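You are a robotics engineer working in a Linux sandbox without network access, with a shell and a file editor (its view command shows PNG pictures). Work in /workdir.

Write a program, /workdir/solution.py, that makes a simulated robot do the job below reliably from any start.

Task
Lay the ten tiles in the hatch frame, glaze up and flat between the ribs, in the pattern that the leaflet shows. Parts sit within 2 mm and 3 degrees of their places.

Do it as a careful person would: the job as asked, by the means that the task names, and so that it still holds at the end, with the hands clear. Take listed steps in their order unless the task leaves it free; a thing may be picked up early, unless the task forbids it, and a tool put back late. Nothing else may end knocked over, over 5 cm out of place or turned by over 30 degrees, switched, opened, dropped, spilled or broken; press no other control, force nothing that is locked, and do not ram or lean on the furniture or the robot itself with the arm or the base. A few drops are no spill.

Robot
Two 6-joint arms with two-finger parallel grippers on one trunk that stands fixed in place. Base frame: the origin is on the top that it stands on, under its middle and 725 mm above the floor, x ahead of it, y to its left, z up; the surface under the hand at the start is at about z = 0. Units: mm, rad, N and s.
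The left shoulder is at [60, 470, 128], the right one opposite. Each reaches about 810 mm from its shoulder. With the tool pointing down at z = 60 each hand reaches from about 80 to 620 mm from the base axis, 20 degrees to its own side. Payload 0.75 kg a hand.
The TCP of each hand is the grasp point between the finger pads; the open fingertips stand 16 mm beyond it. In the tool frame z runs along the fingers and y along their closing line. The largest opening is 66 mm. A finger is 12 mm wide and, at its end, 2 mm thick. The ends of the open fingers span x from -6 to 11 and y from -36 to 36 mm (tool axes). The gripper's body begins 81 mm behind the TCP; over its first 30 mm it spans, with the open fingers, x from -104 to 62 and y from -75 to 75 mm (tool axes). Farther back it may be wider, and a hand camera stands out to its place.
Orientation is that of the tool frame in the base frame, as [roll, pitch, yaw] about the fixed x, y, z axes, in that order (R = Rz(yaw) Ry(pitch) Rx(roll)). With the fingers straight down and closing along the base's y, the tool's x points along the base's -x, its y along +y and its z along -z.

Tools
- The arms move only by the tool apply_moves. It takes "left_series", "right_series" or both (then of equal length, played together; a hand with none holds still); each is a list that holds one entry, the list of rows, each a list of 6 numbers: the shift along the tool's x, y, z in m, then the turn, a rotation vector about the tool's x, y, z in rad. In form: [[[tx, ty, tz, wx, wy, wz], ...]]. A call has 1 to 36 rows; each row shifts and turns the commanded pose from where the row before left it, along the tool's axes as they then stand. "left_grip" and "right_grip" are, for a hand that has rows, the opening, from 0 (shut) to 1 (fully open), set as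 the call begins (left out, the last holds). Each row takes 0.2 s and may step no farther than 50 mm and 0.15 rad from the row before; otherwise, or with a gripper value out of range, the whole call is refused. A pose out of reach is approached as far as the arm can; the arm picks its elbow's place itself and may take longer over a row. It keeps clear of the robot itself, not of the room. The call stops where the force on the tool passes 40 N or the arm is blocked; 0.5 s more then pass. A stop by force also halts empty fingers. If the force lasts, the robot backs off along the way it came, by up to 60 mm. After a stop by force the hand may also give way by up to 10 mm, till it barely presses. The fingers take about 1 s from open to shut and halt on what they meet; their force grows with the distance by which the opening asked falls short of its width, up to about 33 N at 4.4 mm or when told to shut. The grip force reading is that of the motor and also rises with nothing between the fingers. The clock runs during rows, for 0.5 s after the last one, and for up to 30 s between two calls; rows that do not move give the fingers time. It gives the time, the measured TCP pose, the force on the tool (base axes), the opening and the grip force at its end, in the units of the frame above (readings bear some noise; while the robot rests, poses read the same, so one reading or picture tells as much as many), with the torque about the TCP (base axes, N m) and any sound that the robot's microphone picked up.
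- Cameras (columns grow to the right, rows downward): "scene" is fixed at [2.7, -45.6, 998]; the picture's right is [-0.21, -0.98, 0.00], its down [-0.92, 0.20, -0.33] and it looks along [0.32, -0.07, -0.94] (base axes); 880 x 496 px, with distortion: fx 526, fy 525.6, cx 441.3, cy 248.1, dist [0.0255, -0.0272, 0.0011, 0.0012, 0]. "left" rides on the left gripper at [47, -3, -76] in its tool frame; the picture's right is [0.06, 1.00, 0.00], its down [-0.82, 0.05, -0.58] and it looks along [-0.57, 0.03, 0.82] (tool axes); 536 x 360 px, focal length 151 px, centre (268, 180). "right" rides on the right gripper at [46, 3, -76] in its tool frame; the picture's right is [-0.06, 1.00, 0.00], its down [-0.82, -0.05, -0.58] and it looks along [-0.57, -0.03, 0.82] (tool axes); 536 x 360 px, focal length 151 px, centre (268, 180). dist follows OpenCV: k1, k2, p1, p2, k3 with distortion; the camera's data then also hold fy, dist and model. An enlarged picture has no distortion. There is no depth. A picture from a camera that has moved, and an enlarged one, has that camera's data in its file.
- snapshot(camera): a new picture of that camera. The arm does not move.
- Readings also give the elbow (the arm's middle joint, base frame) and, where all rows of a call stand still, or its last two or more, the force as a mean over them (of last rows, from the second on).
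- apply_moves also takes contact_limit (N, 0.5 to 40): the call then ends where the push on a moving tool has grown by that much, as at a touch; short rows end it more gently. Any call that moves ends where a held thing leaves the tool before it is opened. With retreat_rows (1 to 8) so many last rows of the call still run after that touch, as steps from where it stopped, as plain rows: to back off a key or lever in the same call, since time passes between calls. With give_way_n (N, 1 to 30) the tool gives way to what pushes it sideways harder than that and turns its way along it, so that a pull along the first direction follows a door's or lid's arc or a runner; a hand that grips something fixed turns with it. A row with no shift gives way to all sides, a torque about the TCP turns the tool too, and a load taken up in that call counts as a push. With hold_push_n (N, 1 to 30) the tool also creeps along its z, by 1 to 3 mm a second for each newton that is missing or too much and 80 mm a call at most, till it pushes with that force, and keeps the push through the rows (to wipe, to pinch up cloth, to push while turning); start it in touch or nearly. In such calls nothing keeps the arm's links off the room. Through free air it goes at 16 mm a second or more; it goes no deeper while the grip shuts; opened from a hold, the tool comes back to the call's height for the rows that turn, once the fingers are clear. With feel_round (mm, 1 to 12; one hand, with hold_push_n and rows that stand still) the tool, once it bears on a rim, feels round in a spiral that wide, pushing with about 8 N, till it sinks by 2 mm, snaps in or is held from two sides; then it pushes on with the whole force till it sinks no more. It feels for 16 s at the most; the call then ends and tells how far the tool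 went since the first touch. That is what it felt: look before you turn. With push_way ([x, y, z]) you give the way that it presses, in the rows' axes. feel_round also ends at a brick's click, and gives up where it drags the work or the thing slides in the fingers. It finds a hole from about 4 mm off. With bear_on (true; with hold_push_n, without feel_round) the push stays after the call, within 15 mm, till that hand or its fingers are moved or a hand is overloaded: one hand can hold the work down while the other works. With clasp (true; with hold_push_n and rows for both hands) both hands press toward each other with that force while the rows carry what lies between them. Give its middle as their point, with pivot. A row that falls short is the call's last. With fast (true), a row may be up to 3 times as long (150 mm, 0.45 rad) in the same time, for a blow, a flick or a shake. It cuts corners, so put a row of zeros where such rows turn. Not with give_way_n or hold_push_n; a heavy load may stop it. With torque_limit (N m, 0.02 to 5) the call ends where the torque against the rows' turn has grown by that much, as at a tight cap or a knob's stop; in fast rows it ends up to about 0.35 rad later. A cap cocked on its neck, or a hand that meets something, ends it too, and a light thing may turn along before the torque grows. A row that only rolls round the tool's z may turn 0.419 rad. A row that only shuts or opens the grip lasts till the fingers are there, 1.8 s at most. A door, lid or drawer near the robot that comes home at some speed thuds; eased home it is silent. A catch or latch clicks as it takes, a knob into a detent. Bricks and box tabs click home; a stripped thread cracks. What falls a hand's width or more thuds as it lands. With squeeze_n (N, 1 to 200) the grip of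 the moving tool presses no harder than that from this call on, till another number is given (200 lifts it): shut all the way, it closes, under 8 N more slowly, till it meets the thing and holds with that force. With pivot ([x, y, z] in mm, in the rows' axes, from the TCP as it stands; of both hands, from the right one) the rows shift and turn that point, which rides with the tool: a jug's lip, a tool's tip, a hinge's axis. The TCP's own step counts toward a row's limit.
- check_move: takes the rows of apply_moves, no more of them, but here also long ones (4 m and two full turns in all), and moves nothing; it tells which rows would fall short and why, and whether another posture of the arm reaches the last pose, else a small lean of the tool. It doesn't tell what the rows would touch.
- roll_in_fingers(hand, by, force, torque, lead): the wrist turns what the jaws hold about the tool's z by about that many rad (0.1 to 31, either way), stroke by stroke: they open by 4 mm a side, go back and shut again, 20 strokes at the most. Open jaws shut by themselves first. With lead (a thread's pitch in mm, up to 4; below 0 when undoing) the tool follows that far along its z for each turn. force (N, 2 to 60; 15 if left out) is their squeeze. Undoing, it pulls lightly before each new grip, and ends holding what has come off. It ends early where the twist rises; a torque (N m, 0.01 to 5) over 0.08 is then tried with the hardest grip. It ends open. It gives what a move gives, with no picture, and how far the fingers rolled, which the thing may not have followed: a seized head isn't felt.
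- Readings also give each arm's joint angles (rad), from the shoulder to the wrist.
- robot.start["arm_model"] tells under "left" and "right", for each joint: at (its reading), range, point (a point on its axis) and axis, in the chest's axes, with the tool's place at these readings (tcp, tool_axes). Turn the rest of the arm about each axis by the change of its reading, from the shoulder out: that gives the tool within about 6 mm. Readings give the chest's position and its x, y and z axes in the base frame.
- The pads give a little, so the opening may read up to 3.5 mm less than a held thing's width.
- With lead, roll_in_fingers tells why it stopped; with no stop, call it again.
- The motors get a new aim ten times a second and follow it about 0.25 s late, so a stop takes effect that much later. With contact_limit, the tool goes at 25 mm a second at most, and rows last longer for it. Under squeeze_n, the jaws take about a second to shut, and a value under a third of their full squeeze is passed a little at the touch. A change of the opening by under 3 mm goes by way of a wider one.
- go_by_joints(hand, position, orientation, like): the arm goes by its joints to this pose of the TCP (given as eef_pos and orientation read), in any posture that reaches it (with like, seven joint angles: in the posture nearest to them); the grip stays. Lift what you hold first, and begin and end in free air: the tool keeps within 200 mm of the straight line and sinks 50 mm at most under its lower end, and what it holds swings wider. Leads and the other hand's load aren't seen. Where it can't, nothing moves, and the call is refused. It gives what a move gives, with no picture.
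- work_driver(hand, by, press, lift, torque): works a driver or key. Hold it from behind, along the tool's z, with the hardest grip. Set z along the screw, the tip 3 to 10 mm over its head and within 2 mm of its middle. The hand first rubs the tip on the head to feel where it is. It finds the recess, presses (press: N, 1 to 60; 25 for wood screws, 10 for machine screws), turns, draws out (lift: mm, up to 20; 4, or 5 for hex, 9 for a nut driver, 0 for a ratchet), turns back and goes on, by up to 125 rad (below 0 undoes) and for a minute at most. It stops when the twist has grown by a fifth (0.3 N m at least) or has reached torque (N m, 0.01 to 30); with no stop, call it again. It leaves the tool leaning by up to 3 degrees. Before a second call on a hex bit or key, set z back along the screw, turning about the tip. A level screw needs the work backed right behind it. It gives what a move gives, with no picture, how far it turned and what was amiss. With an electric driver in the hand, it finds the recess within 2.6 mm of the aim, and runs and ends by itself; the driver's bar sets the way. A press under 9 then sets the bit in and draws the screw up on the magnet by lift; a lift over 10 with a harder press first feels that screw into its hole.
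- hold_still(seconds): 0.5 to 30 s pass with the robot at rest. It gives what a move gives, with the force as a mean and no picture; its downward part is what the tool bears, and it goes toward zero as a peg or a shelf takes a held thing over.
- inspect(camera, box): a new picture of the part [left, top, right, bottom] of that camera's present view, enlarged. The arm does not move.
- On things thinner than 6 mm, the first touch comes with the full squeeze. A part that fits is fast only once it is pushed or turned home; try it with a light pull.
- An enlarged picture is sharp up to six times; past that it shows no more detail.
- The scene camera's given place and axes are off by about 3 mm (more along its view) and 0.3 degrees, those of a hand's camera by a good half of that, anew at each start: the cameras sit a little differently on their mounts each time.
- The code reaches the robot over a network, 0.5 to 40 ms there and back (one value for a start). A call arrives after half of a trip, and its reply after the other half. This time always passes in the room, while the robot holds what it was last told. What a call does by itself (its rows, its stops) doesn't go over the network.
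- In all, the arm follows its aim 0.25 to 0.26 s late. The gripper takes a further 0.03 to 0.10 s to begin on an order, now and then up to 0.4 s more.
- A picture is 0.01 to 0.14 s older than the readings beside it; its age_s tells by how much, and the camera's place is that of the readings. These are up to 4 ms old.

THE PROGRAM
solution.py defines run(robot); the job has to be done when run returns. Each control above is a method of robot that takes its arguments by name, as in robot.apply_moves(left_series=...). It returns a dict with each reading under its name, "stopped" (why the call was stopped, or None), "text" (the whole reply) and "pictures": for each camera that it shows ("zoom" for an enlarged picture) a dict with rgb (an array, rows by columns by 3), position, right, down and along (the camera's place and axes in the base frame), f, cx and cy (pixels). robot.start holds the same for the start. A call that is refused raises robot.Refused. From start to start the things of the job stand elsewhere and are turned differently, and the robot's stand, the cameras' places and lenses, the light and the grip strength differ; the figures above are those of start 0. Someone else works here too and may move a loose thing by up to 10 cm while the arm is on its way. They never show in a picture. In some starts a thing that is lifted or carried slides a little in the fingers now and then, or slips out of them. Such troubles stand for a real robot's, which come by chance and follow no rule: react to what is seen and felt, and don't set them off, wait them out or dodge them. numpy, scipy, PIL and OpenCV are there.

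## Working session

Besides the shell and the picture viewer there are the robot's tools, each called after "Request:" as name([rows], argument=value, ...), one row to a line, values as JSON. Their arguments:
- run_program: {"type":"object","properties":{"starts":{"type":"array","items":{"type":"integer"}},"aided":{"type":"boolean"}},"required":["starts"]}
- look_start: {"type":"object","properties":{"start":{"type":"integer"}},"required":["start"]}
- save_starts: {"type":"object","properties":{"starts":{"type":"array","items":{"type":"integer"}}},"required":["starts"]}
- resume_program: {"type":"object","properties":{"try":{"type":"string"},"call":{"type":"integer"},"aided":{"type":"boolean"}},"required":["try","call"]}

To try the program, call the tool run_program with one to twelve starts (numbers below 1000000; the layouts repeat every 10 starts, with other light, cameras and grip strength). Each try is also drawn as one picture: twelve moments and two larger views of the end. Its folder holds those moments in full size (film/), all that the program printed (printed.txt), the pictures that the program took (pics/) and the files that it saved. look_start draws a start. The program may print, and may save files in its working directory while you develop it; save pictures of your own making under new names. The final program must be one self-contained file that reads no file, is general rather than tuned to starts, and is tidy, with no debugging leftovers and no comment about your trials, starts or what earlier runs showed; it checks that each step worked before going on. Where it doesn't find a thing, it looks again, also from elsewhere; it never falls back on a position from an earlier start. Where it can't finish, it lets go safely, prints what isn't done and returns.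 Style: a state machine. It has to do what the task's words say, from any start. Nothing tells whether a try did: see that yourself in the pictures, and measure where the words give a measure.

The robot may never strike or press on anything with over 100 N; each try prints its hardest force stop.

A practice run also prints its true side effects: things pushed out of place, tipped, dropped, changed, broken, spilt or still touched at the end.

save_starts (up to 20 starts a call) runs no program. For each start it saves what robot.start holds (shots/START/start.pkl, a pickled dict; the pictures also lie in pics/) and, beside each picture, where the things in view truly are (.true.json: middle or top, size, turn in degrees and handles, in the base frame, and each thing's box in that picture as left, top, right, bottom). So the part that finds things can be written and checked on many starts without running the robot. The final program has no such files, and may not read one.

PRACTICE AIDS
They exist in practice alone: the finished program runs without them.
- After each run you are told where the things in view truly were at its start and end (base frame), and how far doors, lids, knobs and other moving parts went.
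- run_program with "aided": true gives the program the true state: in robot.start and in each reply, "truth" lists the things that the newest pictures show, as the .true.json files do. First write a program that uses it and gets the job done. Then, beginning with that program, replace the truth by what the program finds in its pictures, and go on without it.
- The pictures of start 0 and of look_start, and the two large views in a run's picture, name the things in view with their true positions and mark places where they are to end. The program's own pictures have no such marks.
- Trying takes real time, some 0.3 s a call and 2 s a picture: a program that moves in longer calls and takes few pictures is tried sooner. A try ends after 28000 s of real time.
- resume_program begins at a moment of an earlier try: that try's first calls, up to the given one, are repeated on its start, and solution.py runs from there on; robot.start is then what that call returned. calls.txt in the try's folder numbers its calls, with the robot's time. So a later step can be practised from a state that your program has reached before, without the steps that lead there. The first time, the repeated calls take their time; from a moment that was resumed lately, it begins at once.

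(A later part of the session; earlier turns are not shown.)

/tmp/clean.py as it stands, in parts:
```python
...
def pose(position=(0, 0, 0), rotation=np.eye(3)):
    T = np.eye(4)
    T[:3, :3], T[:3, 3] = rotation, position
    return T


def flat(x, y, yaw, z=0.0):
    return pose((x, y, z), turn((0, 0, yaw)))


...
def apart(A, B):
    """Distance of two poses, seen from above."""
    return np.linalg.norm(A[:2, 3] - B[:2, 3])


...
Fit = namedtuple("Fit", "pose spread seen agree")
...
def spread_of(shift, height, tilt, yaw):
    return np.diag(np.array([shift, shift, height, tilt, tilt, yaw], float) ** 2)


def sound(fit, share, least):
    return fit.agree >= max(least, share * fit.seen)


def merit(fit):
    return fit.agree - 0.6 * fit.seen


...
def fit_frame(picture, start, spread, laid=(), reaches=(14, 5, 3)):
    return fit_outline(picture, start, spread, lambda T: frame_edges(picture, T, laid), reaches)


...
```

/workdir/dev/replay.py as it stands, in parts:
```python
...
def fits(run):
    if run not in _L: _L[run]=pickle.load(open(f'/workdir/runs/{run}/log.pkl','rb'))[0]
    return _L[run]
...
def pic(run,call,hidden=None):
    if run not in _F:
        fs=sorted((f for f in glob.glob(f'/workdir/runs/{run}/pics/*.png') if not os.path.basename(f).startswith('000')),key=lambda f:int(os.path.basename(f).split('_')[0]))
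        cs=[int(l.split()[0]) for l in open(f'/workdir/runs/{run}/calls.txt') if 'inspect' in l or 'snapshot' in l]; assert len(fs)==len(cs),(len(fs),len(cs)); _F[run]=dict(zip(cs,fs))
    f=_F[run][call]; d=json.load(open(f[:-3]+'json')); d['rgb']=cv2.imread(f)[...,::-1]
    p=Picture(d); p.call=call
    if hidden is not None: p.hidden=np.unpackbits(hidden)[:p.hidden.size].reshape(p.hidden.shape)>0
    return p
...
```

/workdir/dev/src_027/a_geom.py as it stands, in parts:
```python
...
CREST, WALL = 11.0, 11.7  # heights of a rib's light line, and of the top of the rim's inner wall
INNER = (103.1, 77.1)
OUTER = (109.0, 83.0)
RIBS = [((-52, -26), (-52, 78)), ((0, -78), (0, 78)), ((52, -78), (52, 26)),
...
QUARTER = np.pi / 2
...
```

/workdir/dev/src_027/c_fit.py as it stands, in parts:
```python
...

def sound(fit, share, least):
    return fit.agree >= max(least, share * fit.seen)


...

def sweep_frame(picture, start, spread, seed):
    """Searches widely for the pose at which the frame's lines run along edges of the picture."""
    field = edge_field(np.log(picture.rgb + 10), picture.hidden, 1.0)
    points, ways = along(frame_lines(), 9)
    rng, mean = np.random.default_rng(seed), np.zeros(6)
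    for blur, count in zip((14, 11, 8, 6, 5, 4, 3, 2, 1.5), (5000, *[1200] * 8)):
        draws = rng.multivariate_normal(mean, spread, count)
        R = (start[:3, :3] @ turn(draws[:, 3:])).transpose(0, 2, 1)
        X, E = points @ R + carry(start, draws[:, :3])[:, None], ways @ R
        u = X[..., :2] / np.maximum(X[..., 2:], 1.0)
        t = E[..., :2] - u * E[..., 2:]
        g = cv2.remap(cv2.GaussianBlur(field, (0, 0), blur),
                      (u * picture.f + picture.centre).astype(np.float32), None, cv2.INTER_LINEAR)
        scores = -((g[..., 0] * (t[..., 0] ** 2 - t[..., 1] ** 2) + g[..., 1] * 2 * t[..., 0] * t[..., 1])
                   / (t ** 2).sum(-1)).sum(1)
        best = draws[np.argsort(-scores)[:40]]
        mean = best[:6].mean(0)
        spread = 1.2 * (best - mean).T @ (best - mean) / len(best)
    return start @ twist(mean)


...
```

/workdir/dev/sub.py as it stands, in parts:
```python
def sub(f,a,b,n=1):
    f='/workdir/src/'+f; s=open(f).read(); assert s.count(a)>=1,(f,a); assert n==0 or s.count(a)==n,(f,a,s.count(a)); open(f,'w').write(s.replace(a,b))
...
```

View /workdir/v/a.png

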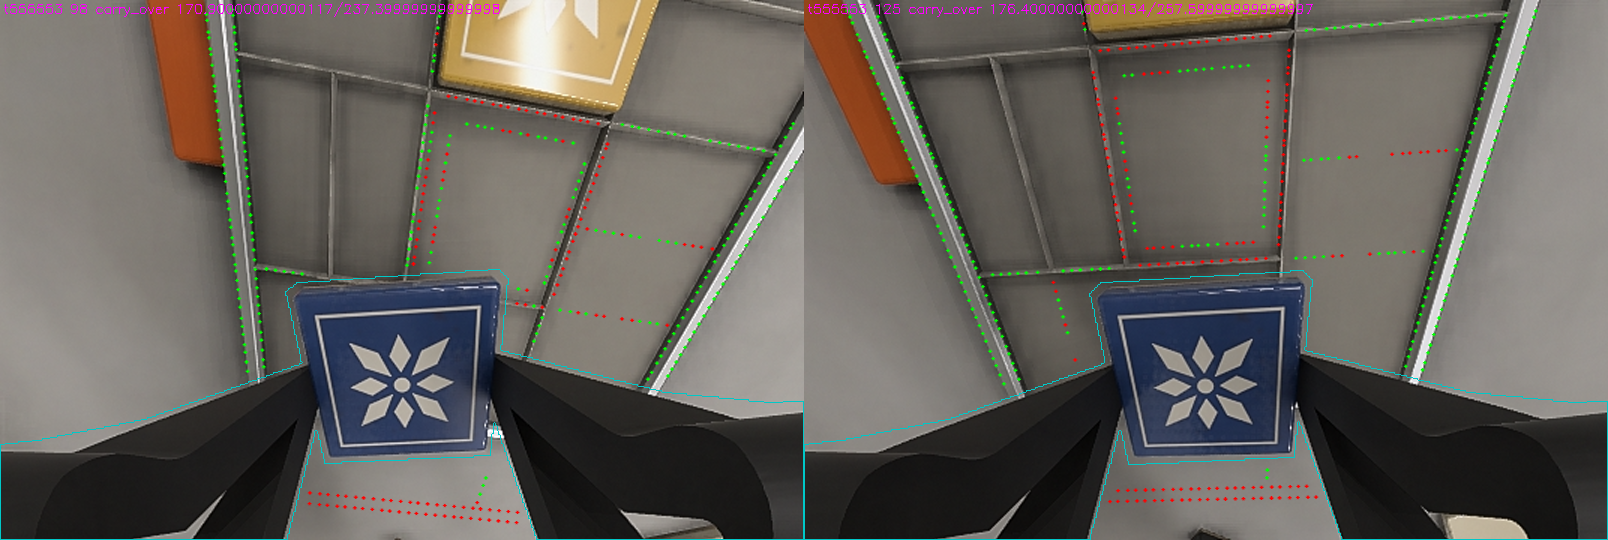

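```bash
cd /workdir; nproc; cat dev/data.py; ls runs | sed 's/_start.*//' | uniq -c | tr '\n' ' '; for r in runs/02[1-9]*; do [ -f $r/log.pkl ] && echo -n "$(basename $r) "; done; cat src/e_plan.py
```

```text
2
import cv2,json,pickle,glob,numpy as np,sys,os,types
def load(parts=None):
    m=types.ModuleType('sol')
    for f in sorted(glob.glob('/workdir/src/[a-y]_*.py')):
        exec(compile(open(f).read(),f,'exec'),m.__dict__)
    return m
def truth(s):
    T={}
    for f in glob.glob(f'/workdir/shots/{s%10}/pics/*.true.json')+glob.glob(f'/workdir/shots/{s%10+10}/pics/*.true.json'):
        for t in json.load(open(f))['things']: T[t['name'],tuple(np.round(np.array(t['centre'])/10))]=t
    return list(T.values())
def start(s): return pickle.load(open(f'/workdir/shots/{s}/start.pkl','rb'))
def log(run): return pickle.load(open(f'/workdir/runs/{run}/log.pkl','rb'))
def show(S,pic,groups_or_pts,T,im=None,col=(0,0,255),gamma=1):
    if im is None: im=(255*(pic.rgb[...,::-1]/255.)**gamma).astype(np.uint8).copy()
    for u in pic.project(T,groups_or_pts):
        if np.abs(u).max()<3000: cv2.circle(im,tuple(int(round(v*16)) for v in u),14,col,-1,cv2.LINE_AA,4)
    return im
def toolpose(S,r,h): return S.pose(r[h+'_eef_pos'],S.Rotation.from_euler('xyz',r[h+'_orientation']).as_matrix())
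      1 002       1 003       1 004       1 005       1 006       4 007       3 008       2 009       4 010       6 011       1 012       1 013       8 014       2 015       4 016       3 017       3 018      12 019      12 020      12 021       1 022       4 023       4 024      12 025      12 026      12 027       6 028       8 029 023_start125 023_start127 023_start128 023_start2310 024_start125 024_start127 024_start128 024_start2310 025_start125 025_start130 025_start131 025_start132 025_start133 025_start134 025_start136 025_start137 025_start138 025_start139 025_start2310 025_start74 026_start125 026_start128 026_start130 026_start131 026_start133 026_start134 026_start136 026_start139 026_start2310 026_start61 026_start62 026_start68 028_start120450 028_start1500 028_start2741 028_start5123 028_start555553 028_start8505 029_start11746 029_start1500 029_start2741 029_start45128 029_start5123 029_start555553 029_start6364 029_start67369 

# ---------------------------------------------------------------- what lies where, and how to take it

DEPTH = 5.0  # how far the fingertips reach down a tile's side
# In the hand's axes: the gripper's outline, and the points that must keep BASE_RADIUS from the arm's base.
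BODY = [(x, side * y, 97) for x, y in ((-104, 35), (-25, 75), (25, 75), (75, 25)) for side in (-1, 1)]
BULK = [(20, 75, 97), (20, -75, 97), (-28, 75, 97), (-28, -75, 97), (38, 0, 140), (-57, 0, 140)]
BASE_RADIUS = 120.0
RELAY_COST = 4.5  # of setting a tile down for a new grip or for the other arm
TURNING_LEAN = 0.55  # of the hand that takes a tile to turn it over

Tile = namedtuple("Tile", "colour place")
# The hand's pose in the tile's axes, the tile's width between the fingers, and whether it is to be turned over.
Grip = namedtuple("Grip", "hand width turning", defaults=[False])


def alike(colour, place):
    """The poses in which a tile looks the same as at `place`."""
    square = SIZES[colour][0] == SIZES[colour][1]
    return [place @ flat(0, 0, k * QUARTER) for k in range(0, 4, 1 if square else 2)]


def grips(colour):
    for k in range(4):
        length, width = np.roll(SIZES[colour], k)
        hand = flat(0, 0, k * QUARTER, THICK - DEPTH)
        if width < OPEN:
            for pitch in (0, 0.14, -0.14, 0.3, -0.3, 0.45, -0.45):
                yield Grip(hand @ twist((0, 0, 0, 0, pitch, 0)), width)
        if 30 < width < OPEN and colour not in GLAZES:
            yield Grip(hand @ twist((min(9, 0.35 * length) - length / 2, 0, -0.5, 0, -TURNING_LEAN, 0)), width, True)


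def pitch_of(grip):
    return np.arccos(min(1, grip.hand[2, 2]))


def upended(tile, grip):
    """Rolls a tile over the edge that is farthest from the fingers, as far as the hand can lean.
    Gives the tile's pose then, that edge (x points away from the fingers) and the tile's height."""
    height = sum(SIZES[tile.colour]) - grip.width
    edge = tile.place @ flat(0, 0, yaw_of(grip.hand)) @ pose((height / 2, 0, 0))
    roll = TURNING_LEAN + (0.93 if height < 30 else 1.15)
    return edge @ twist((0, 0, 0, 0, roll, 0)) @ inverse(edge) @ tile.place, level(edge), height


def footprint(colour, place, margin=0.0):
    return carry(place, along(outline(np.array(SIZES[colour]) / 2 + margin), 8)[0])


def fingertips(hand, gap):
    return carry(hand, [(x, side * (gap / 2 + 1.5), 0) for x in (-6, 0, 6) for side in (-1, 1)])


def strain(arm, hand):
    """How awkward a pose of the hand is: by the arm's stretch, and by how near the gripper's body
    comes to the leaflet at the back, the arm's own base and the trunk."""
    q = arm.joints(hand)
    if q is None or abs(q[5]) > arm.chain.limits[5, 1] - 0.25:
        return np.inf
    read = arm.chain.forward(q)[0]
    body, bulk = carry(hand, [*BODY, WRIST])[:, :2], carry(read, BULK)[:, :2]
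    excess = [(np.linalg.norm(carry(hand, WRIST) - arm.shoulder[:3, 3]) - 540) / 22,
              (BASE_RADIUS + 6 - np.linalg.norm(bulk - arm.shoulder[:2, 3], axis=1).min()) / 2,
              (body[:, 0].max() - 470) / 35,
              (150 - np.linalg.norm(body - arm.shoulder[:2, 3], axis=1).min()) / 25,
              (100 - np.linalg.norm(body, axis=1).min()) / 20,
              (14 - trunk_room(hand, read)) / 3]
    return (np.maximum(excess, 0) ** 2).sum() + 0.08 * q[5] ** 2


class World:
    """Where the frame and the tiles are believed to be."""

    def __init__(self, bases):
        self.feet = [(TRUNK, 55), *((base, 112) for base in bases)]  # the robot's own, each with its radius
        self.frame = None
        self.loose = []  # tiles, in the base frame
        self.laid = {}  # for each filled slot, the tile's pose in the frame
        self.fallen = []  # where tiles fell or were pushed, so that they may lie any way up
        self.obstacles = []  # where a tile that was being set down met something
        self.misleading = []  # tiles that were not there on a closer look
        self.failed_grips = []  # the arm and its hand's pose for each pick that came to nothing

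    def laid_tiles(self):
        return [Tile(slot.colour, place) for slot, place in self.laid.items()]

    def lacking(self, colour):
        return sum(slot.colour == colour for slot in SLOTS if slot not in self.laid)

    def complete(self):
        return len(self.loose) + len(self.laid) >= len(SLOTS)

    def forget(self, tile):
        self.loose = [other for other in self.loose if other is not tile]

    def is_laid(self, tile):
        return any(colour == tile.colour and apart(self.frame @ place, tile.place) < 22
                   for colour, place in self.laid_tiles())

    def others(self, tile):
        """All tiles but one, loose or laid, in the base frame."""
        return ([other for other in self.loose if other is not tile]
                + [Tile(colour, self.frame @ place) for colour, place in self.laid_tiles()])

    def is_astray(self, tile):
        """Whether a loose tile lies on the frame or on another tile."""
        return tile.place[2, 3] > 6 or over_frame(self.frame, tile.place[:3, 3])

    def blocks(self, tile, slot):
        points = footprint(tile.colour, inverse(self.frame @ slot_pose(slot)) @ tile.place, -3)
        return self.is_astray(tile) and (np.abs(points[:, :2]) < np.array(SIZES[slot.colour]) / 2).all(1).any()

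    def doubts(self, tile):
        """How often such a tile was looked for there in vain."""
        return sum(colour == tile.colour and apart(place, tile.place) < 20 for colour, place in self.misleading)

    def failures(self, place):
        return sum(apart(hand, place) < 25 for _, hand in self.failed_grips)

    def notice(self, plan, slack, trusted):
        """Takes up the loose tiles of a plan; a trusted one overrules what was known."""
        loose = [tile for tile in self.loose if tile.colour not in GLAZES]
        for colour in GLAZES:
            seen = [Tile(colour, place) for place in plan.tiles(colour, slack)]
            seen = sorted((tile for tile in seen if not self.is_laid(tile)), key=self.doubts)
            known = [tile for tile in self.loose if tile.colour == colour]
            first, second = (seen, known) if trusted else (known, seen)
            for tile in first:
                second.sort(key=lambda other: -apart(other.place, tile.place))
                if second and apart(second[-1].place, tile.place) < (30 if trusted else 70):
                    second.pop()
            loose += (first + second)[:self.lacking(colour)]
        self.loose = loose

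    def from_fall(self, tile):
        """The distance of a tile from the nearest place where one of its kind fell."""
        return min((apart(place, tile.place) for colour, place in self.fallen
                    if glaze_name(colour) == glaze_name(tile.colour)), default=np.inf)

    def may_be_upset(self, tile):
        return self.from_fall(tile) < 150

    def guess(self, plans, colour):
        """Tiles that some plans may show besides those known, the likeliest first, short of those that misled."""
        glaze, known, scored = glaze_name(colour), self.others(None), []
        for plan in plans:
            scored += [(Tile(glaze, place), score) for place, score in plan.guesses(glaze, known)]
            upset = [(Tile(glaze + " back", place), score) for place, score in plan.guesses(glaze + " back", known)]
            upset += [(Tile(glaze, place @ flat(0, 0, QUARTER)), 0.3) for place, _ in plan.standing(glaze)]
            scored += [(tile, score) for tile, score in upset if self.may_be_upset(tile)]
        scored.sort(key=lambda entry: self.doubts(entry[0]) + min(self.from_fall(entry[0]) / 100, 2.5) - entry[1])
        return [tile for tile, _ in scored
                if self.doubts(tile) < 2 and all(apart(tile.place, foot) > radius for foot, radius in self.feet)]

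    def room(self, points, without=None):
        """For each point, the distance to the nearest thing that stands higher than it."""
        boxes = [(place, np.array(SIZES[colour]) / 2, place[2, 3] + THICK) for colour, place in self.others(without)]
        boxes += [(self.frame, OUTER, RIDGE), (self.frame @ pose((0, OUTER[1], 0)), (25, 18), RIDGE)]
        room = np.full(points.shape[:-1], np.inf)
        for place, half, top in boxes:
            beyond = np.maximum(np.abs(carry(inverse(place), points)[..., :2]) - half, 0)
            room = np.minimum(room, np.where(points[..., 2] < top, np.linalg.norm(beyond, axis=-1), np.inf))
        return room

    def finger_room(self, tile, grip):
        return self.room(fingertips(tile.place @ grip.hand, grip.width), tile).min()

    def pick_cost(self, arm, tile, grip):
        hand, crowding = tile.place @ grip.hand, max(0, 14 - self.finger_room(tile, grip)) / 2.5
        failures = sum(failed is arm and apart(tried, hand) < 25 and tried[:3, 0] @ hand[:3, 0] > 0.97
                       for failed, tried in self.failed_grips)
        lean = self.turning_cost(arm, tile, grip) if grip.turning else 45 * pitch_of(grip)
        return strain(arm, arm.leaning(raised(hand, 12))) + crowding ** 2 + lean + 6 * failures

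    def turning_cost(self, arm, tile, grip):
        """Of standing a tile on end where it lies; it needs room to fall, and the leaning gripper needs room too."""
        stood, edge, height = upended(tile, grip)
        hand, ahead = stood @ grip.hand, pose(edge[:3, 0] * (height + THICK)) @ tile.place
        room = self.room(np.vstack([footprint(tile.colour, ahead), carry(raised(hand, -12), BODY)]), tile).min()
        folded = min(apart(T @ grip.hand @ pose(WRIST), arm.shoulder) for T in (tile.place, stood))
        cramped = (max(0, 25 - room) / 4) ** 2 + (max(0, 260 - folded) / 25) ** 2
        return np.inf if self.is_astray(tile) else strain(arm, raised(hand, 30)) + cramped

    def beside_tiles(self, hand, width):
        """Whether the fingers, holding a tile in its slot, come down on a neighbour."""
        return self.room(fingertips(level(hand, RIM), width + 6)).min() < 2

    def best_goal(self, arm, slot, grip):
        """The cost and the pose in the frame of the best way round to lay a tile so gripped."""
        options = []
        for goal in alike(slot.colour, slot_pose(slot)):
            hand = goal @ grip.hand
            outlook = np.abs(carry(hand, (60, 0, 0))[:2]) - INNER
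            cost = (strain(arm, raised(self.frame @ hand, 20)) + max(0, outlook.max() + 20) / 25
                    + self.beside_tiles(self.frame @ hand, grip.width))
            options.append((cost, goal))
        return min(options, key=lambda option: option[0])

    def best_pick(self, arms, slot):
        """The arm, tile and grip that best fill or clear a slot, and whether that arm lays the tile."""
        tiles = [tile for tile in self.loose if tile.colour not in GLAZES or self.blocks(tile, slot)]
        tiles = tiles or [tile for tile in self.loose if tile.colour == slot.colour]
        laying = {arm: [self.best_goal(arm, slot, grip)[0] for grip in grips(slot.colour)] for arm in arms}
        least, best, relay = np.inf, None, RELAY_COST + min(map(min, laying.values()))
        for arm, tile in product(arms, tiles):
            for k, grip in enumerate(grips(tile.colour)):
                direct = laying[arm][k] if tile.colour == slot.colour and pitch_of(grip) < 0.2 else np.inf
                cost = (self.pick_cost(arm, tile, grip) + min(direct, relay) + 8 * self.doubts(tile)
                        - 80 * self.is_astray(tile) - 12 * grip.turning)
                if cost < least:
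                    least, best = cost, (arm, tile, grip, direct <= relay)
        return best

    def free_place(self, arm, taker, colour, grip):
        """A free place on the table where `arm` can set a tile down and `taker` can pick it up."""
        ring = footprint(colour, np.eye(4))
        places = [flat(x, y, yaw) for x in range(130, 440, 15) for y in range(-240, 241, 15)
                  for yaw in np.arange(6) * np.pi / 6]
        places = [place for place in places if max(apart(place, a.shoulder) for a in (arm, taker)) < 590]
        room = self.room(np.array([carry(place, ring) for place in places])).min(1)
        bumps = np.array([sum(apart(place, other) < 65 for other in self.obstacles) for place in places])
        crowding = (np.maximum(0, 40 - room) / 9) ** 2 + 15 * bumps
        rough = [max(0, max(apart(place, a.shoulder) for a in (arm, taker)) - 500) / 25
                 + max(0, 190 - place[0, 3]) / 30 for place in places] + crowding
        least, best = np.inf, None
        for k in np.argsort(rough)[:25]:
            taking = min(self.pick_cost(taker, Tile(colour, places[k]), option)
                         for option in grips(colour) if option.turning or colour in GLAZES and pitch_of(option) < 0.1)
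            for place in alike(colour, places[k]):
                cost = crowding[k] + taking + strain(arm, raised(place @ grip.hand, 20))
                if cost < least and room[k] > 8:
                    least, best = cost, place
        return best
```

```bash
cd /workdir/dev; cat > t_shift.py <<'EOF'
from replay import *
from collections import defaultdict
import time
def true_frame(e):
    T=e['truth']
    if not T: return None
    T=T['things'] if isinstance(T,dict) else T
    F=[t for t in T if 'frame' in t['name']]
    if not F: return None
    return [flat(*F[0]['centre'][:2],np.radians(F[0]['yaw'])+k*np.pi)@pose((0,-8.5,0)) for k in (0,1)]
def err(e,T):
    F=true_frame(e)
    if F is None: return -1
    B=e['camera']@T; F=max(F,key=lambda f:f[:3,0]@B[:3,0]); return apart(F,B)
SH=[(52,0),(-52,0),(0,52),(0,-52),(26,0),(-26,0),(0,26),(0,-26)]
for run in sys.argv[1:]:
    G=defaultdict(list)
    for e in fits(run):
        if e['name']=='fit_frame' and len(e['args'])==3: G[e['call']].append(e)
    n=0;k=0
    for call,es in G.items():
        e=max(es,key=lambda e:merit(Fit(*e['fit']))); f=Fit(*e['fit']); n+=1
        if sound(f,0.85,40) and err(e,f.pose)<20: continue
        k+=1
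        if k>22: break
        p=pic(run,call,e['hidden']); laid=e['args'][2]
        R=[(s,fit_frame(p,f.pose@pose((*s,0)),spread_of(4,3,0.02,0.02),laid)) for s in SH]
        s,g=max(R,key=lambda r:merit(r[1]))
        print(run,call,e['state'],'laid',len(laid),'%d/%d %.2f err %.0f'%(f.agree,f.seen,f.agree/max(1,f.seen),err(e,f.pose)),'OK' if sound(f,.66,30) else 'no','| shift',s,'%d/%d %.2f err %.0f'%(g.agree,g.seen,g.agree/max(1,g.seen),err(e,g.pose)),'WINS' if merit(g)>merit(f) and sound(g,.66,30) else '',flush=True)
    print(run,'sightings',n,'doubtful',k)
EOF
(timeout 550 python3 t_shift.py 029_start555553 029_start45128 029_start5123 029_start1500 029_start2741 029_start6364 029_start67369 029_start11746 > /tmp/s1.txt 2>&1 &) ; timeout 550 python3 t_shift.py $(cd ../runs; ls -d 028_* 026_* ) > /tmp/s2.txt 2>&1; sleep 5; cat /tmp/s2.txt | cut -c1-140
```

```text
026_start125 598 revisit laid 10 133/159 0.84 err 4 OK | shift (-52, 0) 71/130 0.55 err 52 
026_start125 622 revisit laid 10 92/112 0.82 err 5 OK | shift (-52, 0) 92/140 0.66 err 51 
026_start125 628 revisit laid 10 108/132 0.82 err 6 OK | shift (0, 52) 41/80 0.52 err 51 
026_start125 sightings 23 doubtful 3
026_start128 258 carry_over laid 3 159/188 0.84 err 2 OK | shift (-52, 0) 89/124 0.72 err 53 
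026_start128 sightings 8 doubtful 1
026_start130 531 carry_over laid 7 69/81 0.85 err 4 OK | shift (52, 0) 67/99 0.68 err 48 
026_start130 684 revisit laid 9 127/170 0.75 err 4 OK | shift (0, -52) 54/114 0.47 err 53 
026_start130 721 revisit laid 9 84/107 0.79 err 3 OK | shift (-52, 0) 85/143 0.60 err 55 
026_start130 735 revisit laid 9 95/113 0.84 err 4 OK | shift (0, 26) 53/97 0.55 err 25 
026_start130 744 approach laid 9 76/95 0.81 err 3 OK | shift (0, -26) 30/64 0.48 err 27 
026_start130 sightings 25 doubtful 5
026_start131 520 carry_over laid 7 56/76 0.74 err 1 OK | shift (52, 0) 65/91 0.71 err 53 
026_start131 527 carry_over laid 7 58/114 0.51 err 3 no | shift (52, 0) 77/144 0.53 err 53 
026_start131 531 carry_over laid 7 61/85 0.72 err 2 OK | shift (-26, 0) 41/77 0.53 err 25 
026_start131 701 carry_over laid 9 58/69 0.85 err 5 OK | shift (-52, 0) 40/53 0.76 err 50 
026_start131 730 revisit laid 10 137/168 0.82 err 3 OK | shift (-52, 0) 88/144 0.61 err 50 
026_start131 736 revisit laid 10 120/154 0.78 err 3 OK | shift (-52, 0) 67/128 0.52 err 50 
026_start131 sightings 32 doubtful 6
026_start133 sightings 8 doubtful 0
026_start134 887 revisit laid 10 115/137 0.84 err 3 OK | shift (0, -52) 30/71 0.42 err 51 
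026_start134 944 revisit laid 10 80/103 0.78 err 5 OK | shift (52, 0) 27/54 0.51 err 47 
026_start134 sightings 33 doubtful 2
026_start136 717 approach laid 4 12/12 0.98 err 14 no | shift (0, -26) 15/17 0.87 err 14 
026_start136 719 approach laid 4 11/16 0.73 err 8 no | shift (0, 26) 10/10 1.00 err 32 
026_start136 sightings 20 doubtful 2
026_start139 sightings 10 doubtful 0
026_start2310 740 revisit laid 10 138/178 0.78 err 9 OK | shift (-52, 0) 91/156 0.59 err 61 
026_start2310 746 revisit laid 10 132/158 0.84 err 9 OK | shift (-52, 0) 79/146 0.54 err 61 
026_start2310 770 revisit laid 10 76/102 0.75 err 8 OK | shift (-52, 0) 87/148 0.59 err 59 
026_start2310 776 revisit laid 10 118/141 0.84 err 9 OK | shift (-52, 0) 92/166 0.56 err 60 
026_start2310 sightings 23 doubtful 4
026_start61 524 approach laid 7 20/24 0.80 err 5 no | shift (52, 0) 20/28 0.70 err 58 
026_start61 698 revisit laid 10 109/142 0.77 err 2 OK | shift (-52, 0) 71/127 0.56 err 52 
026_start61 sightings 23 doubtful 2
026_start62 sightings 8 doubtful 0
026_start68 432 approach laid 6 2/2 1.00 err 8 no | shift (26, 0) 1/2 0.86 err 19 
026_start68 446 approach laid 6 2/3 0.91 err 2 no | shift (52, 0) 0/0 0.00 err 51 
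026_start68 686 revisit laid 10 134/165 0.81 err 8 OK | shift (0, -52) 42/89 0.48 err 55 
026_start68 716 revisit laid 10 78/100 0.78 err 7 OK | shift (52, 0) 25/47 0.54 err 46 
026_start68 722 revisit laid 10 107/134 0.80 err 9 OK | shift (52, 0) 40/76 0.53 err 44 
026_start68 sightings 27 doubtful 5
028_start120450 462 carry_over laid 9 64/76 0.84 err 5 OK | shift (-52, 0) 38/54 0.71 err 53 
028_start120450 487 revisit laid 10 149/178 0.84 err 8 OK | shift (52, 0) 85/150 0.57 err 49 
028_start120450 551 revisit laid 10 85/113 0.75 err 9 OK | shift (-52, 0) 79/137 0.58 err 56 
028_start120450 557 revisit laid 10 107/138 0.78 err 10 OK | shift (52, 0) 38/73 0.53 err 55 
028_start120450 sightings 23 doubtful 4
028_start1500 445 check laid 9 45/70 0.64 err 1 no | shift (52, 0) 21/32 0.66 err 49 
028_start1500 447 approach laid 8 61/73 0.83 err 4 OK | shift (52, 0) 36/47 0.77 err 49 
028_start1500 456 check laid 9 35/64 0.56 err 8 no | shift (52, 0) 20/31 0.64 err 48 
028_start1500 458 approach laid 8 56/76 0.75 err 4 OK | shift (52, 0) 32/43 0.75 err 48 
028_start1500 483 carry_over laid 9 46/58 0.80 err 4 OK | shift (-52, 0) 34/46 0.75 err 56 
028_start1500 501 revisit laid 10 116/154 0.75 err 5 OK | shift (-52, 0) 79/128 0.62 err 57 
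028_start1500 513 revisit laid 10 130/157 0.83 err 5 OK | shift (-52, 0) 70/127 0.55 err 57 
028_start1500 537 revisit laid 10 71/94 0.76 err 4 OK | shift (-52, 0) 81/128 0.64 err 56 
028_start1500 543 revisit laid 10 109/132 0.83 err 5 OK | shift (52, 0) 36/69 0.52 err 52 
028_start1500 sightings 27 doubtful 9
028_start2741 390 carry_over laid 7 65/79 0.82 err 6 OK | shift (52, 0) 62/98 0.64 err 48 
028_start2741 531 revisit laid 10 83/110 0.76 err 6 OK | shift (-52, 0) 79/136 0.58 err 52 
028_start2741 537 revisit laid 10 109/134 0.82 err 7 OK | shift (52, 0) 38/75 0.51 err 55 
028_start2741 sightings 25 doubtful 3
028_start5123 444 revisit laid 10 114/150 0.76 err 2 OK | shift (-52, 0) 73/129 0.57 err 51 
028_start5123 450 revisit laid 9 116/167 0.70 err 1 OK | shift (52, 0) 74/146 0.51 err 52 
028_start5123 478 revisit laid 9 82/103 0.80 err 1 OK | shift (-52, 0) 83/132 0.63 err 52 
028_start5123 485 revisit laid 9 117/144 0.81 err 1 OK | shift (52, 0) 36/76 0.48 err 53 
028_start5123 sightings 24 doubtful 4
028_start555553 59 carry_over laid 0 61/137 0.45 err 52 no | shift (-52, 0) 44/54 0.81 err 8 WINS
028_start555553 80 carry_over laid 0 68/153 0.44 err 53 no | shift (-52, 0) 53/61 0.87 err 5 WINS
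028_start555553 397 carry_over laid 9 63/76 0.83 err 4 OK | shift (-52, 0) 35/49 0.72 err 53 
028_start555553 429 revisit laid 10 154/182 0.85 err 3 OK | shift (52, 0) 96/159 0.60 err 50 
028_start555553 441 revisit laid 10 124/150 0.83 err 3 OK | shift (-52, 0) 71/124 0.58 err 53 
028_start555553 465 revisit laid 10 85/107 0.79 err 2 OK | shift (-52, 0) 86/145 0.59 err 53 
028_start555553 sightings 24 doubtful 6
028_start8505 451 revisit laid 10 132/159 0.83 err 1 OK | shift (-52, 0) 58/123 0.47 err 51 
028_start8505 478 revisit laid 9 112/132 0.85 err 1 OK | shift (0, -52) 39/68 0.58 err 52 
028_start8505 485 revisit laid 9 94/112 0.83 err 2 OK | shift (-52, 0) 82/138 0.60 err 50 
028_start8505 492 revisit laid 9 113/147 0.77 err 1 OK | shift (-52, 0) 95/167 0.57 err 51 
028_start8505 sightings 23 doubtful 4
```

```bash
sleep 60; cat /tmp/s1.txt | cut -c1-140
```

```text
029_start555553 98 carry_over laid 1 170/237 0.72 err 53 OK | shift (52, 0) 205/213 0.96 err 2 WINS
029_start555553 111 check laid 2 122/239 0.51 err 59 no | shift (52, 0) 104/158 0.66 err 9 
029_start555553 115 approach laid 1 151/238 0.63 err 58 no | shift (52, 0) 190/192 0.99 err 5 WINS
029_start555553 125 carry_over laid 1 176/257 0.68 err 54 OK | shift (52, 0) 234/235 1.00 err 5 WINS
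029_start555553 136 check laid 2 112/217 0.52 err 58 no | shift (52, 0) 122/153 0.79 err 9 WINS
029_start555553 138 check laid 2 138/218 0.63 err 51 no | shift (52, 0) 182/209 0.87 err 6 WINS
029_start555553 140 approach laid 1 159/243 0.65 err 59 no | shift (52, 0) 182/187 0.97 err 6 WINS
029_start555553 151 carry_over laid 1 158/242 0.65 err 53 no | shift (52, 0) 218/220 0.99 err 6 WINS
029_start555553 155 carry_over laid 1 161/237 0.68 err 53 OK | shift (52, 0) 206/207 1.00 err 5 WINS
029_start555553 167 check laid 2 117/238 0.49 err 59 no | shift (52, 0) 107/160 0.67 err 11 WINS
029_start555553 171 approach laid 1 162/247 0.66 err 53 no | shift (52, 0) 188/190 0.99 err 6 WINS
029_start555553 179 carry_over laid 1 172/255 0.67 err 54 OK | shift (52, 0) 227/227 1.00 err 6 WINS
029_start555553 190 check laid 2 113/217 0.52 err 58 no | shift (52, 0) 121/154 0.79 err 9 WINS
029_start555553 192 check laid 2 127/218 0.58 err 51 no | shift (52, 0) 171/200 0.85 err 6 WINS
029_start555553 194 approach laid 1 169/245 0.69 err 53 OK | shift (52, 0) 186/188 0.99 err 6 WINS
029_start555553 201 check laid 2 109/215 0.51 err 58 no | shift (52, 0) 124/153 0.81 err 8 WINS
029_start555553 205 approach laid 1 164/247 0.66 err 53 OK | shift (52, 0) 188/188 1.00 err 6 WINS
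029_start555553 212 check laid 2 116/221 0.53 err 58 no | shift (52, 0) 106/160 0.66 err 10 WINS
029_start555553 214 check laid 2 126/214 0.59 err 50 no | shift (52, 0) 175/200 0.88 err 5 WINS
029_start555553 216 approach laid 1 164/252 0.65 err 53 no | shift (52, 0) 181/181 1.00 err 6 WINS
029_start555553 224 carry_over laid 1 157/245 0.64 err 53 no | shift (52, 0) 216/218 0.99 err 5 WINS
029_start555553 228 carry_over laid 1 165/234 0.71 err 53 OK | shift (52, 0) 209/209 1.00 err 4 WINS
029_start555553 sightings 26 doubtful 23
029_start45128 87 carry_over laid 1 150/229 0.66 err 56 no | shift (52, 0) 187/188 0.99 err 5 WINS
029_start45128 91 carry_over laid 1 164/243 0.68 err 56 OK | shift (52, 0) 218/221 0.99 err 5 WINS
029_start45128 102 check laid 2 112/223 0.51 err 60 no | shift (52, 0) 117/160 0.73 err 7 WINS
029_start45128 104 check laid 2 104/175 0.59 err 57 no | shift (52, 0) 175/193 0.91 err 3 WINS
029_start45128 106 approach laid 1 154/231 0.67 err 55 OK | shift (52, 0) 179/184 0.97 err 3 WINS
029_start45128 113 check laid 2 108/217 0.50 err 59 no | shift (52, 0) 120/161 0.75 err 7 WINS
029_start45128 115 check laid 2 130/234 0.56 err 56 no | shift (52, 0) 177/196 0.91 err 3 WINS
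029_start45128 117 approach laid 1 164/246 0.67 err 51 OK | shift (52, 0) 178/178 1.00 err 3 WINS
029_start45128 125 carry_over laid 1 166/252 0.66 err 59 OK | shift (52, 0) 215/215 1.00 err 2 WINS
029_start45128 150 check laid 2 99/200 0.49 err 47 no | shift (52, 0) 89/149 0.60 err 8 
029_start45128 152 check laid 2 105/188 0.56 err 53 no | shift (52, 0) 179/199 0.90 err 2 WINS
029_start45128 154 approach laid 1 154/230 0.67 err 53 OK | shift (52, 0) 179/179 1.00 err 1 WINS
029_start45128 161 check laid 2 107/227 0.47 err 57 no | shift (52, 0) 101/148 0.68 err 6 WINS
029_start45128 163 check laid 2 107/178 0.61 err 53 no | shift (52, 0) 176/196 0.89 err 2 WINS
029_start45128 165 approach laid 1 168/245 0.69 err 47 OK | shift (52, 0) 161/192 0.84 err 5 WINS
029_start45128 176 carry_over laid 1 159/235 0.68 err 54 OK | shift (52, 0) 208/209 1.00 err 3 WINS
029_start45128 186 check laid 2 107/225 0.48 err 60 no | shift (52, 0) 98/140 0.70 err 8 WINS
029_start45128 188 check laid 2 108/175 0.62 err 54 no | shift (52, 0) 177/196 0.90 err 3 WINS
029_start45128 190 approach laid 1 163/245 0.66 err 47 OK | shift (26, 0) 174/203 0.86 err 19 WINS
029_start45128 197 check laid 2 115/229 0.50 err 54 no | shift (52, 0) 119/147 0.81 err 1 WINS
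029_start45128 201 approach laid 1 165/243 0.68 err 47 OK | shift (52, 0) 168/196 0.85 err 6 WINS
029_start45128 213 carry_over laid 1 162/235 0.69 err 54 OK | shift (52, 0) 217/219 0.99 err 3 WINS
029_start45128 sightings 26 doubtful 23
029_start5123 96 approach laid 1 113/262 0.43 err 74 no | shift (0, -52) 183/265 0.69 err 52 WINS
029_start5123 98 approach laid 1 101/219 0.46 err 77 no | shift (0, -52) 132/216 0.61 err 52 
029_start5123 106 carry_over laid 1 156/233 0.67 err 52 OK | shift (52, 0) 205/206 1.00 err 0 WINS
029_start5123 114 check laid 2 97/217 0.45 err 57 no | shift (52, 0) 95/149 0.64 err 7 
029_start5123 116 check laid 2 114/194 0.59 err 51 no | shift (52, 0) 179/195 0.92 err 3 WINS
029_start5123 118 approach laid 1 150/229 0.66 err 52 no | shift (52, 0) 176/184 0.95 err 2 WINS
029_start5123 128 carry_over laid 1 165/242 0.68 err 52 OK | shift (52, 0) 202/202 1.00 err 2 WINS
029_start5123 138 check laid 2 107/216 0.50 err 57 no | shift (52, 0) 97/149 0.65 err 7 
029_start5123 142 approach laid 1 150/233 0.64 err 52 no | shift (52, 0) 179/186 0.96 err 2 WINS
029_start5123 150 carry_over laid 1 163/240 0.68 err 52 OK | shift (52, 0) 216/217 1.00 err 2 WINS
029_start5123 164 check laid 2 96/216 0.44 err 56 no | shift (52, 0) 89/145 0.62 err 8 
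029_start5123 166 check laid 2 116/190 0.61 err 50 no | shift (52, 0) 178/194 0.91 err 3 WINS
029_start5123 168 approach laid 1 154/232 0.67 err 51 OK | shift (52, 0) 178/185 0.96 err 3 WINS
029_start5123 175 check laid 2 107/225 0.48 err 56 no | shift (52, 0) 98/150 0.66 err 9 
029_start5123 179 approach laid 1 160/234 0.69 err 52 OK | shift (52, 0) 178/180 0.99 err 3 WINS
029_start5123 186 check laid 2 93/212 0.44 err 56 no | shift (52, 0) 95/145 0.66 err 8 
029_start5123 206 carry_over laid 2 88/215 0.41 err 49 no | shift (52, 0) 109/169 0.64 err 3 
029_start5123 210 carry_over laid 2 193/240 0.80 err 2 OK | shift (0, -26) 138/223 0.62 err 25 
029_start5123 232 approach laid 2 137/168 0.82 err 3 OK | shift (52, 0) 100/139 0.72 err 55 
029_start5123 244 approach laid 2 141/170 0.83 err 3 OK | shift (52, 0) 88/127 0.69 err 55 
029_start5123 287 carry_over laid 2 166/220 0.76 err 3 OK | shift (52, 0) 108/160 0.67 err 54 
029_start5123 341 carry_over laid 3 147/208 0.71 err 2 OK | shift (52, 0) 96/128 0.75 err 54 
029_start5123 sightings 27 doubtful 23
029_start1500 87 carry_over laid 1 74/219 0.34 err 114 no | shift (0, 52) 112/188 0.60 err 103 
029_start1500 91 carry_over laid 1 81/220 0.37 err 100 no | shift (0, 52) 94/207 0.45 err 94 
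029_start1500 95 carry_over laid 1 98/234 0.42 err 119 no | shift (0, 52) 168/237 0.71 err 108 WINS
029_start1500 490 carry_over laid 9 28/72 0.39 err 103 no | shift (0, 52) 22/49 0.45 err 119 
029_start1500 496 carry_over laid 9 43/100 0.43 err 104 no | shift (52, 0) 41/86 0.48 err 55 
029_start1500 502 carry_over laid 9 42/101 0.42 err 100 no | shift (0, 26) 52/105 0.50 err 104 
029_start1500 548 revisit laid 9 118/139 0.85 err 5 OK | shift (0, -26) 63/101 0.62 err 26 
029_start1500 576 revisit laid 9 126/150 0.84 err 6 OK | shift (-52, 0) 87/144 0.61 err 56 
029_start1500 640 revisit laid 10 124/148 0.84 err 6 OK | shift (0, -52) 44/99 0.44 err 54 
029_start1500 664 revisit laid 10 77/93 0.82 err 5 OK | shift (-52, 0) 84/140 0.60 err 57 
029_start1500 sightings 40 doubtful 10
029_start2741 67 approach laid 0 130/259 0.50 err 80 no | shift (0, -52) 143/221 0.65 err 53 
029_start2741 78 carry_over laid 0 115/222 0.52 err 73 no | shift (0, -52) 144/164 0.88 err 46 WINS
029_start2741 82 carry_over laid 0 104/209 0.50 err 74 no | shift (0, -52) 144/178 0.81 err 48 WINS
029_start2741 86 carry_over laid 0 111/216 0.51 err 75 no | shift (0, -52) 154/191 0.81 err 48 WINS
029_start2741 417 approach laid 7 50/116 0.44 err 46 no | shift (0, 52) 130/134 0.97 err 8 WINS
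029_start2741 419 approach laid 7 34/80 0.43 err 48 no | shift (0, 52) 54/94 0.57 err 6 
029_start2741 436 carry_over laid 7 37/90 0.42 err 39 no | shift (0, 52) 53/71 0.75 err 8 WINS
029_start2741 498 carry_over laid 9 53/67 0.78 err 2 OK | shift (-52, 0) 35/48 0.73 err 50 
029_start2741 523 revisit laid 10 140/174 0.81 err 5 OK | shift (-52, 0) 85/136 0.63 err 52 
029_start2741 529 revisit laid 10 120/143 0.84 err 6 OK | shift (-52, 0) 83/142 0.59 err 50 
029_start2741 535 revisit laid 10 114/147 0.78 err 6 OK | shift (-52, 0) 61/121 0.51 err 51 
029_start2741 559 revisit laid 10 68/83 0.83 err 8 OK | shift (-52, 0) 78/136 0.58 err 53 
029_start2741 565 revisit laid 10 112/138 0.81 err 9 OK | shift (52, 0) 36/76 0.47 err 56 
029_start2741 sightings 32 doubtful 13
029_start6364 67 carry_over laid 1 84/185 0.46 err 84 no | shift (0, 52) 70/103 0.68 err 59 WINS
029_start6364 71 carry_over laid 1 101/213 0.48 err 78 no | shift (0, 52) 92/126 0.73 err 54 WINS
029_start6364 75 carry_over laid 1 101/214 0.47 err 78 no | shift (0, 52) 103/138 0.75 err 54 WINS
029_start6364 180 approach laid 2 140/168 0.83 err 4 OK | shift (26, 0) 94/123 0.77 err 18 
029_start6364 368 carry_over laid 6 90/107 0.84 err 4 OK | shift (-52, 0) 60/103 0.58 err 53 
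029_start6364 466 carry_over laid 9 46/104 0.45 err 47 no | shift (0, -52) 28/33 0.83 err 10 
029_start6364 470 carry_over laid 9 29/38 0.78 err 12 no | shift (-52, 0) 16/26 0.63 err 56 
029_start6364 474 carry_over laid 9 17/68 0.26 err 67 no | shift (0, -52) 8/41 0.22 err 23 
029_start6364 538 revisit laid 8 97/121 0.81 err 5 OK | shift (-26, 0) 41/79 0.52 err 29 
029_start6364 545 revisit laid 8 90/108 0.84 err 5 OK | shift (-52, 0) 61/109 0.56 err 57 
029_start6364 585 carry_over laid 9 56/66 0.84 err 10 OK | shift (-52, 0) 29/40 0.72 err 56 
029_start6364 601 revisit laid 10 125/153 0.82 err 2 OK | shift (52, 0) 65/135 0.49 err 50 
029_start6364 619 revisit laid 10 103/122 0.85 err 3 OK | shift (0, -52) 23/63 0.37 err 55 
029_start6364 sightings 45 doubtful 13
029_start67369 50 carry_over laid 0 135/250 0.54 err 70 no | shift (0, -52) 141/189 0.75 err 52 WINS
029_start67369 54 carry_over laid 0 116/220 0.53 err 72 no | shift (0, -52) 149/182 0.82 err 52 WINS
029_start67369 58 carry_over laid 0 111/220 0.50 err 71 no | shift (0, -52) 158/190 0.83 err 53 WINS
029_start67369 371 carry_over laid 7 34/84 0.40 err 77 no | shift (26, 0) 56/94 0.60 err 103 
029_start67369 375 carry_over laid 7 36/72 0.51 err 55 no | shift (-52, 0) 65/71 0.92 err 2 WINS
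029_start67369 379 carry_over laid 7 27/70 0.38 err 60 no | shift (-52, 0) 25/54 0.47 err 8 
029_start67369 451 revisit laid 6 91/111 0.82 err 2 OK | shift (-52, 0) 26/48 0.55 err 61 
029_start67369 453 check laid 6 48/75 0.64 err 1 no | shift (-52, 0) 18/29 0.62 err 60 
029_start67369 478 approach laid 6 90/108 0.83 err 4 OK | shift (0, -26) 65/83 0.78 err 26 
029_start67369 597 revisit laid 10 146/182 0.80 err 2 OK | shift (-52, 0) 83/144 0.58 err 52 
029_start67369 609 revisit laid 10 139/169 0.82 err 3 OK | shift (-52, 0) 67/130 0.52 err 54 
029_start67369 627 revisit laid 10 103/125 0.82 err 4 OK | shift (0, -52) 43/71 0.61 err 53 
029_start67369 633 revisit laid 10 68/90 0.76 err 5 OK | shift (52, 0) 29/56 0.52 err 53 
029_start67369 645 revisit laid 10 109/129 0.85 err 3 OK | shift (-52, 0) 46/70 0.65 err 55 
029_start67369 sightings 40 doubtful 14
029_start11746 22 carry_over laid 0 114/229 0.50 err 49 no | shift (0, 52) 162/164 0.99 err 8 WINS
```

```bash
cd /workdir; cat dev/sub.py; cat dev/build.sh; grep -n "spread_of(4, 3, 0.02, 0.02)" src/*.py; tail -22 /tmp/s1.txt | cut -c1-140; cmp solution.py dev/sol_027.py && echo "solution.py is still sol_027"
```

```text
def sub(f,a,b,n=1):
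    f='/workdir/src/'+f; s=open(f).read(); assert s.count(a)>=1,(f,a); assert n==0 or s.count(a)==n,(f,a,s.count(a)); open(f,'w').write(s.replace(a,b))
def between(f,a,b,new):
    f='/workdir/src/'+f; s=open(f).read(); assert s.count(a)==1,(a,s.count(a)); i=s.index(a); j=s.index(b,i); open(f,'w').write(s[:i]+new+s[j:])
#!/bin/bash
# build.sh [footer ...]
cd /workdir; cat src/[a-y]_*.py "$@" > solution.py; python3 -m py_compile solution.py && python3 -m pyflakes solution.py 2>/dev/null; wc -l solution.py
src/f_job.py:168:            fit = max(fit, fit_frame(picture, swept, spread_of(4, 3, 0.02, 0.02), laid), key=merit)
029_start67369 375 carry_over laid 7 36/72 0.51 err 55 no | shift (-52, 0) 65/71 0.92 err 2 WINS
029_start67369 379 carry_over laid 7 27/70 0.38 err 60 no | shift (-52, 0) 25/54 0.47 err 8 
029_start67369 451 revisit laid 6 91/111 0.82 err 2 OK | shift (-52, 0) 26/48 0.55 err 61 
029_start67369 453 check laid 6 48/75 0.64 err 1 no | shift (-52, 0) 18/29 0.62 err 60 
029_start67369 478 approach laid 6 90/108 0.83 err 4 OK | shift (0, -26) 65/83 0.78 err 26 
029_start67369 597 revisit laid 10 146/182 0.80 err 2 OK | shift (-52, 0) 83/144 0.58 err 52 
029_start67369 609 revisit laid 10 139/169 0.82 err 3 OK | shift (-52, 0) 67/130 0.52 err 54 
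029_start67369 627 revisit laid 10 103/125 0.82 err 4 OK | shift (0, -52) 43/71 0.61 err 53 
029_start67369 633 revisit laid 10 68/90 0.76 err 5 OK | shift (52, 0) 29/56 0.52 err 53 
029_start67369 645 revisit laid 10 109/129 0.85 err 3 OK | shift (-52, 0) 46/70 0.65 err 55 
029_start67369 sightings 40 doubtful 14
029_start11746 22 carry_over laid 0 114/229 0.50 err 49 no | shift (0, 52) 162/164 0.99 err 8 WINS
029_start11746 264 carry_over laid 6 32/37 0.84 err 10 OK | shift (0, -26) 27/40 0.67 err 21 
029_start11746 273 lay laid 6 30/41 0.73 err 5 OK | shift (0, -26) 31/44 0.70 err 26 
029_start11746 358 carry_over laid 9 24/55 0.44 err 79 no | shift (-52, 0) 11/23 0.48 err 124 
029_start11746 362 carry_over laid 9 37/83 0.45 err 56 no | shift (-52, 0) 34/74 0.47 err 102 
029_start11746 366 carry_over laid 9 31/87 0.36 err 59 no | shift (52, 0) 61/111 0.55 err 35 
029_start11746 450 revisit laid 9 75/88 0.85 err 8 OK | shift (0, -26) 39/68 0.58 err 23 
029_start11746 482 revisit laid 10 123/149 0.82 err 7 OK | shift (-52, 0) 80/136 0.59 err 49 
029_start11746 500 revisit laid 10 86/103 0.84 err 5 OK | shift (52, 0) 54/97 0.56 err 54 
029_start11746 534 revisit laid 10 69/88 0.78 err 7 OK | shift (0, -26) 39/66 0.59 err 24 
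029_start11746 sightings 40 doubtful 10
solution.py is still sol_027
```

```bash
cd /workdir/dev; python3 - <<'EOF'
from sub import *
sub('c_fit.py','''def sweep_frame(picture, start, spread, seed):''','''def is_a_cell_off(picture, fit, laid):
    """The ribs repeat, so a fit may sit one cell off. Then one that starts a cell away does clearly better."""
    starts = (fit.pose @ flat(0, 0, k * QUARTER) @ flat(CELL, 0, -k * QUARTER) for k in range(4))
    rivals = (fit_frame(picture, start, NEARBY, laid) for start in starts)
    return not sound(fit, 0.92, 40) and any(
        merit(rival) > merit(fit) and sound(rival, fit.agree / fit.seen + 0.06, 30) for rival in rivals)


def sweep_frame(picture, start, spread, seed):''')
sub('c_fit.py','''def sound(fit, share, least):''','''NEARBY = spread_of(4, 3, 0.02, 0.02)  # doubt in a pose that a rough search gave


def sound(fit, share, least):''')
sub('a_geom.py','''INNER = (103.1, 77.1)
''','''CELL = 52.0  # from rib to rib
INNER = (103.1, 77.1)
''')
sub('f_job.py','''fit_frame(picture, swept, spread_of(4, 3, 0.02, 0.02), laid), key=merit)
        if not sound(fit, 0.66, 30):''','''fit_frame(picture, swept, NEARBY, laid), key=merit)
        if not sound(fit, 0.66, 30) or is_a_cell_off(picture, fit, laid):''')
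EOF
cat > t_veto.py <<'EOF'
from t_shift import *
EOF
sed -i 's/^for run in sys.argv\[1:\]:/for run in sys.argv[1:] if __name__=="__main__" else ():/' t_shift.py
cat >> t_veto.py <<'EOF'
tot=defaultdict(int)
for run in sys.argv[1:]:
    G=defaultdict(list)
    for e in fits(run):
        if e['name']=='fit_frame' and len(e['args'])==3: G[e['call']].append(e)
    for call,es in list(G.items())[:60]:
        e=max(es,key=lambda e:merit(Fit(*e['fit']))); f=Fit(*e['fit'])
        if not sound(f,.66,30): continue
        wrong=err(e,f.pose)>20
        v=not sound(f,.92,40) and is_a_cell_off(pic(run,call,e['hidden']),f,e['args'][2])
        tot[bool(wrong),bool(v)]+=1
        if wrong!=v: print(run,call,e['state'],'%d/%d err %.0f'%(f.agree,f.seen,err(e,f.pose)),'veto',v,flush=True)
print('(wrong,veto)',dict(tot))
EOF
(timeout 560 python3 t_veto.py $(cd ../runs; ls -d 029_*) > /tmp/s1.txt 2>&1 &) ; timeout 560 python3 t_veto.py $(cd ../runs; ls -d 028_* 026_* 025_*) > /tmp/s2.txt 2>&1; cat /tmp/s1.txt /tmp/s2.txt
```

```text
029_start45128 301 check 138/203 err 49 veto False
(wrong,veto) {(False, False): 212, (True, True): 47, (True, False): 1}
025_start137 10 calibrate 262/289 err 23 veto False
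(wrong,veto) {(False, False): 399, (True, False): 1}
```

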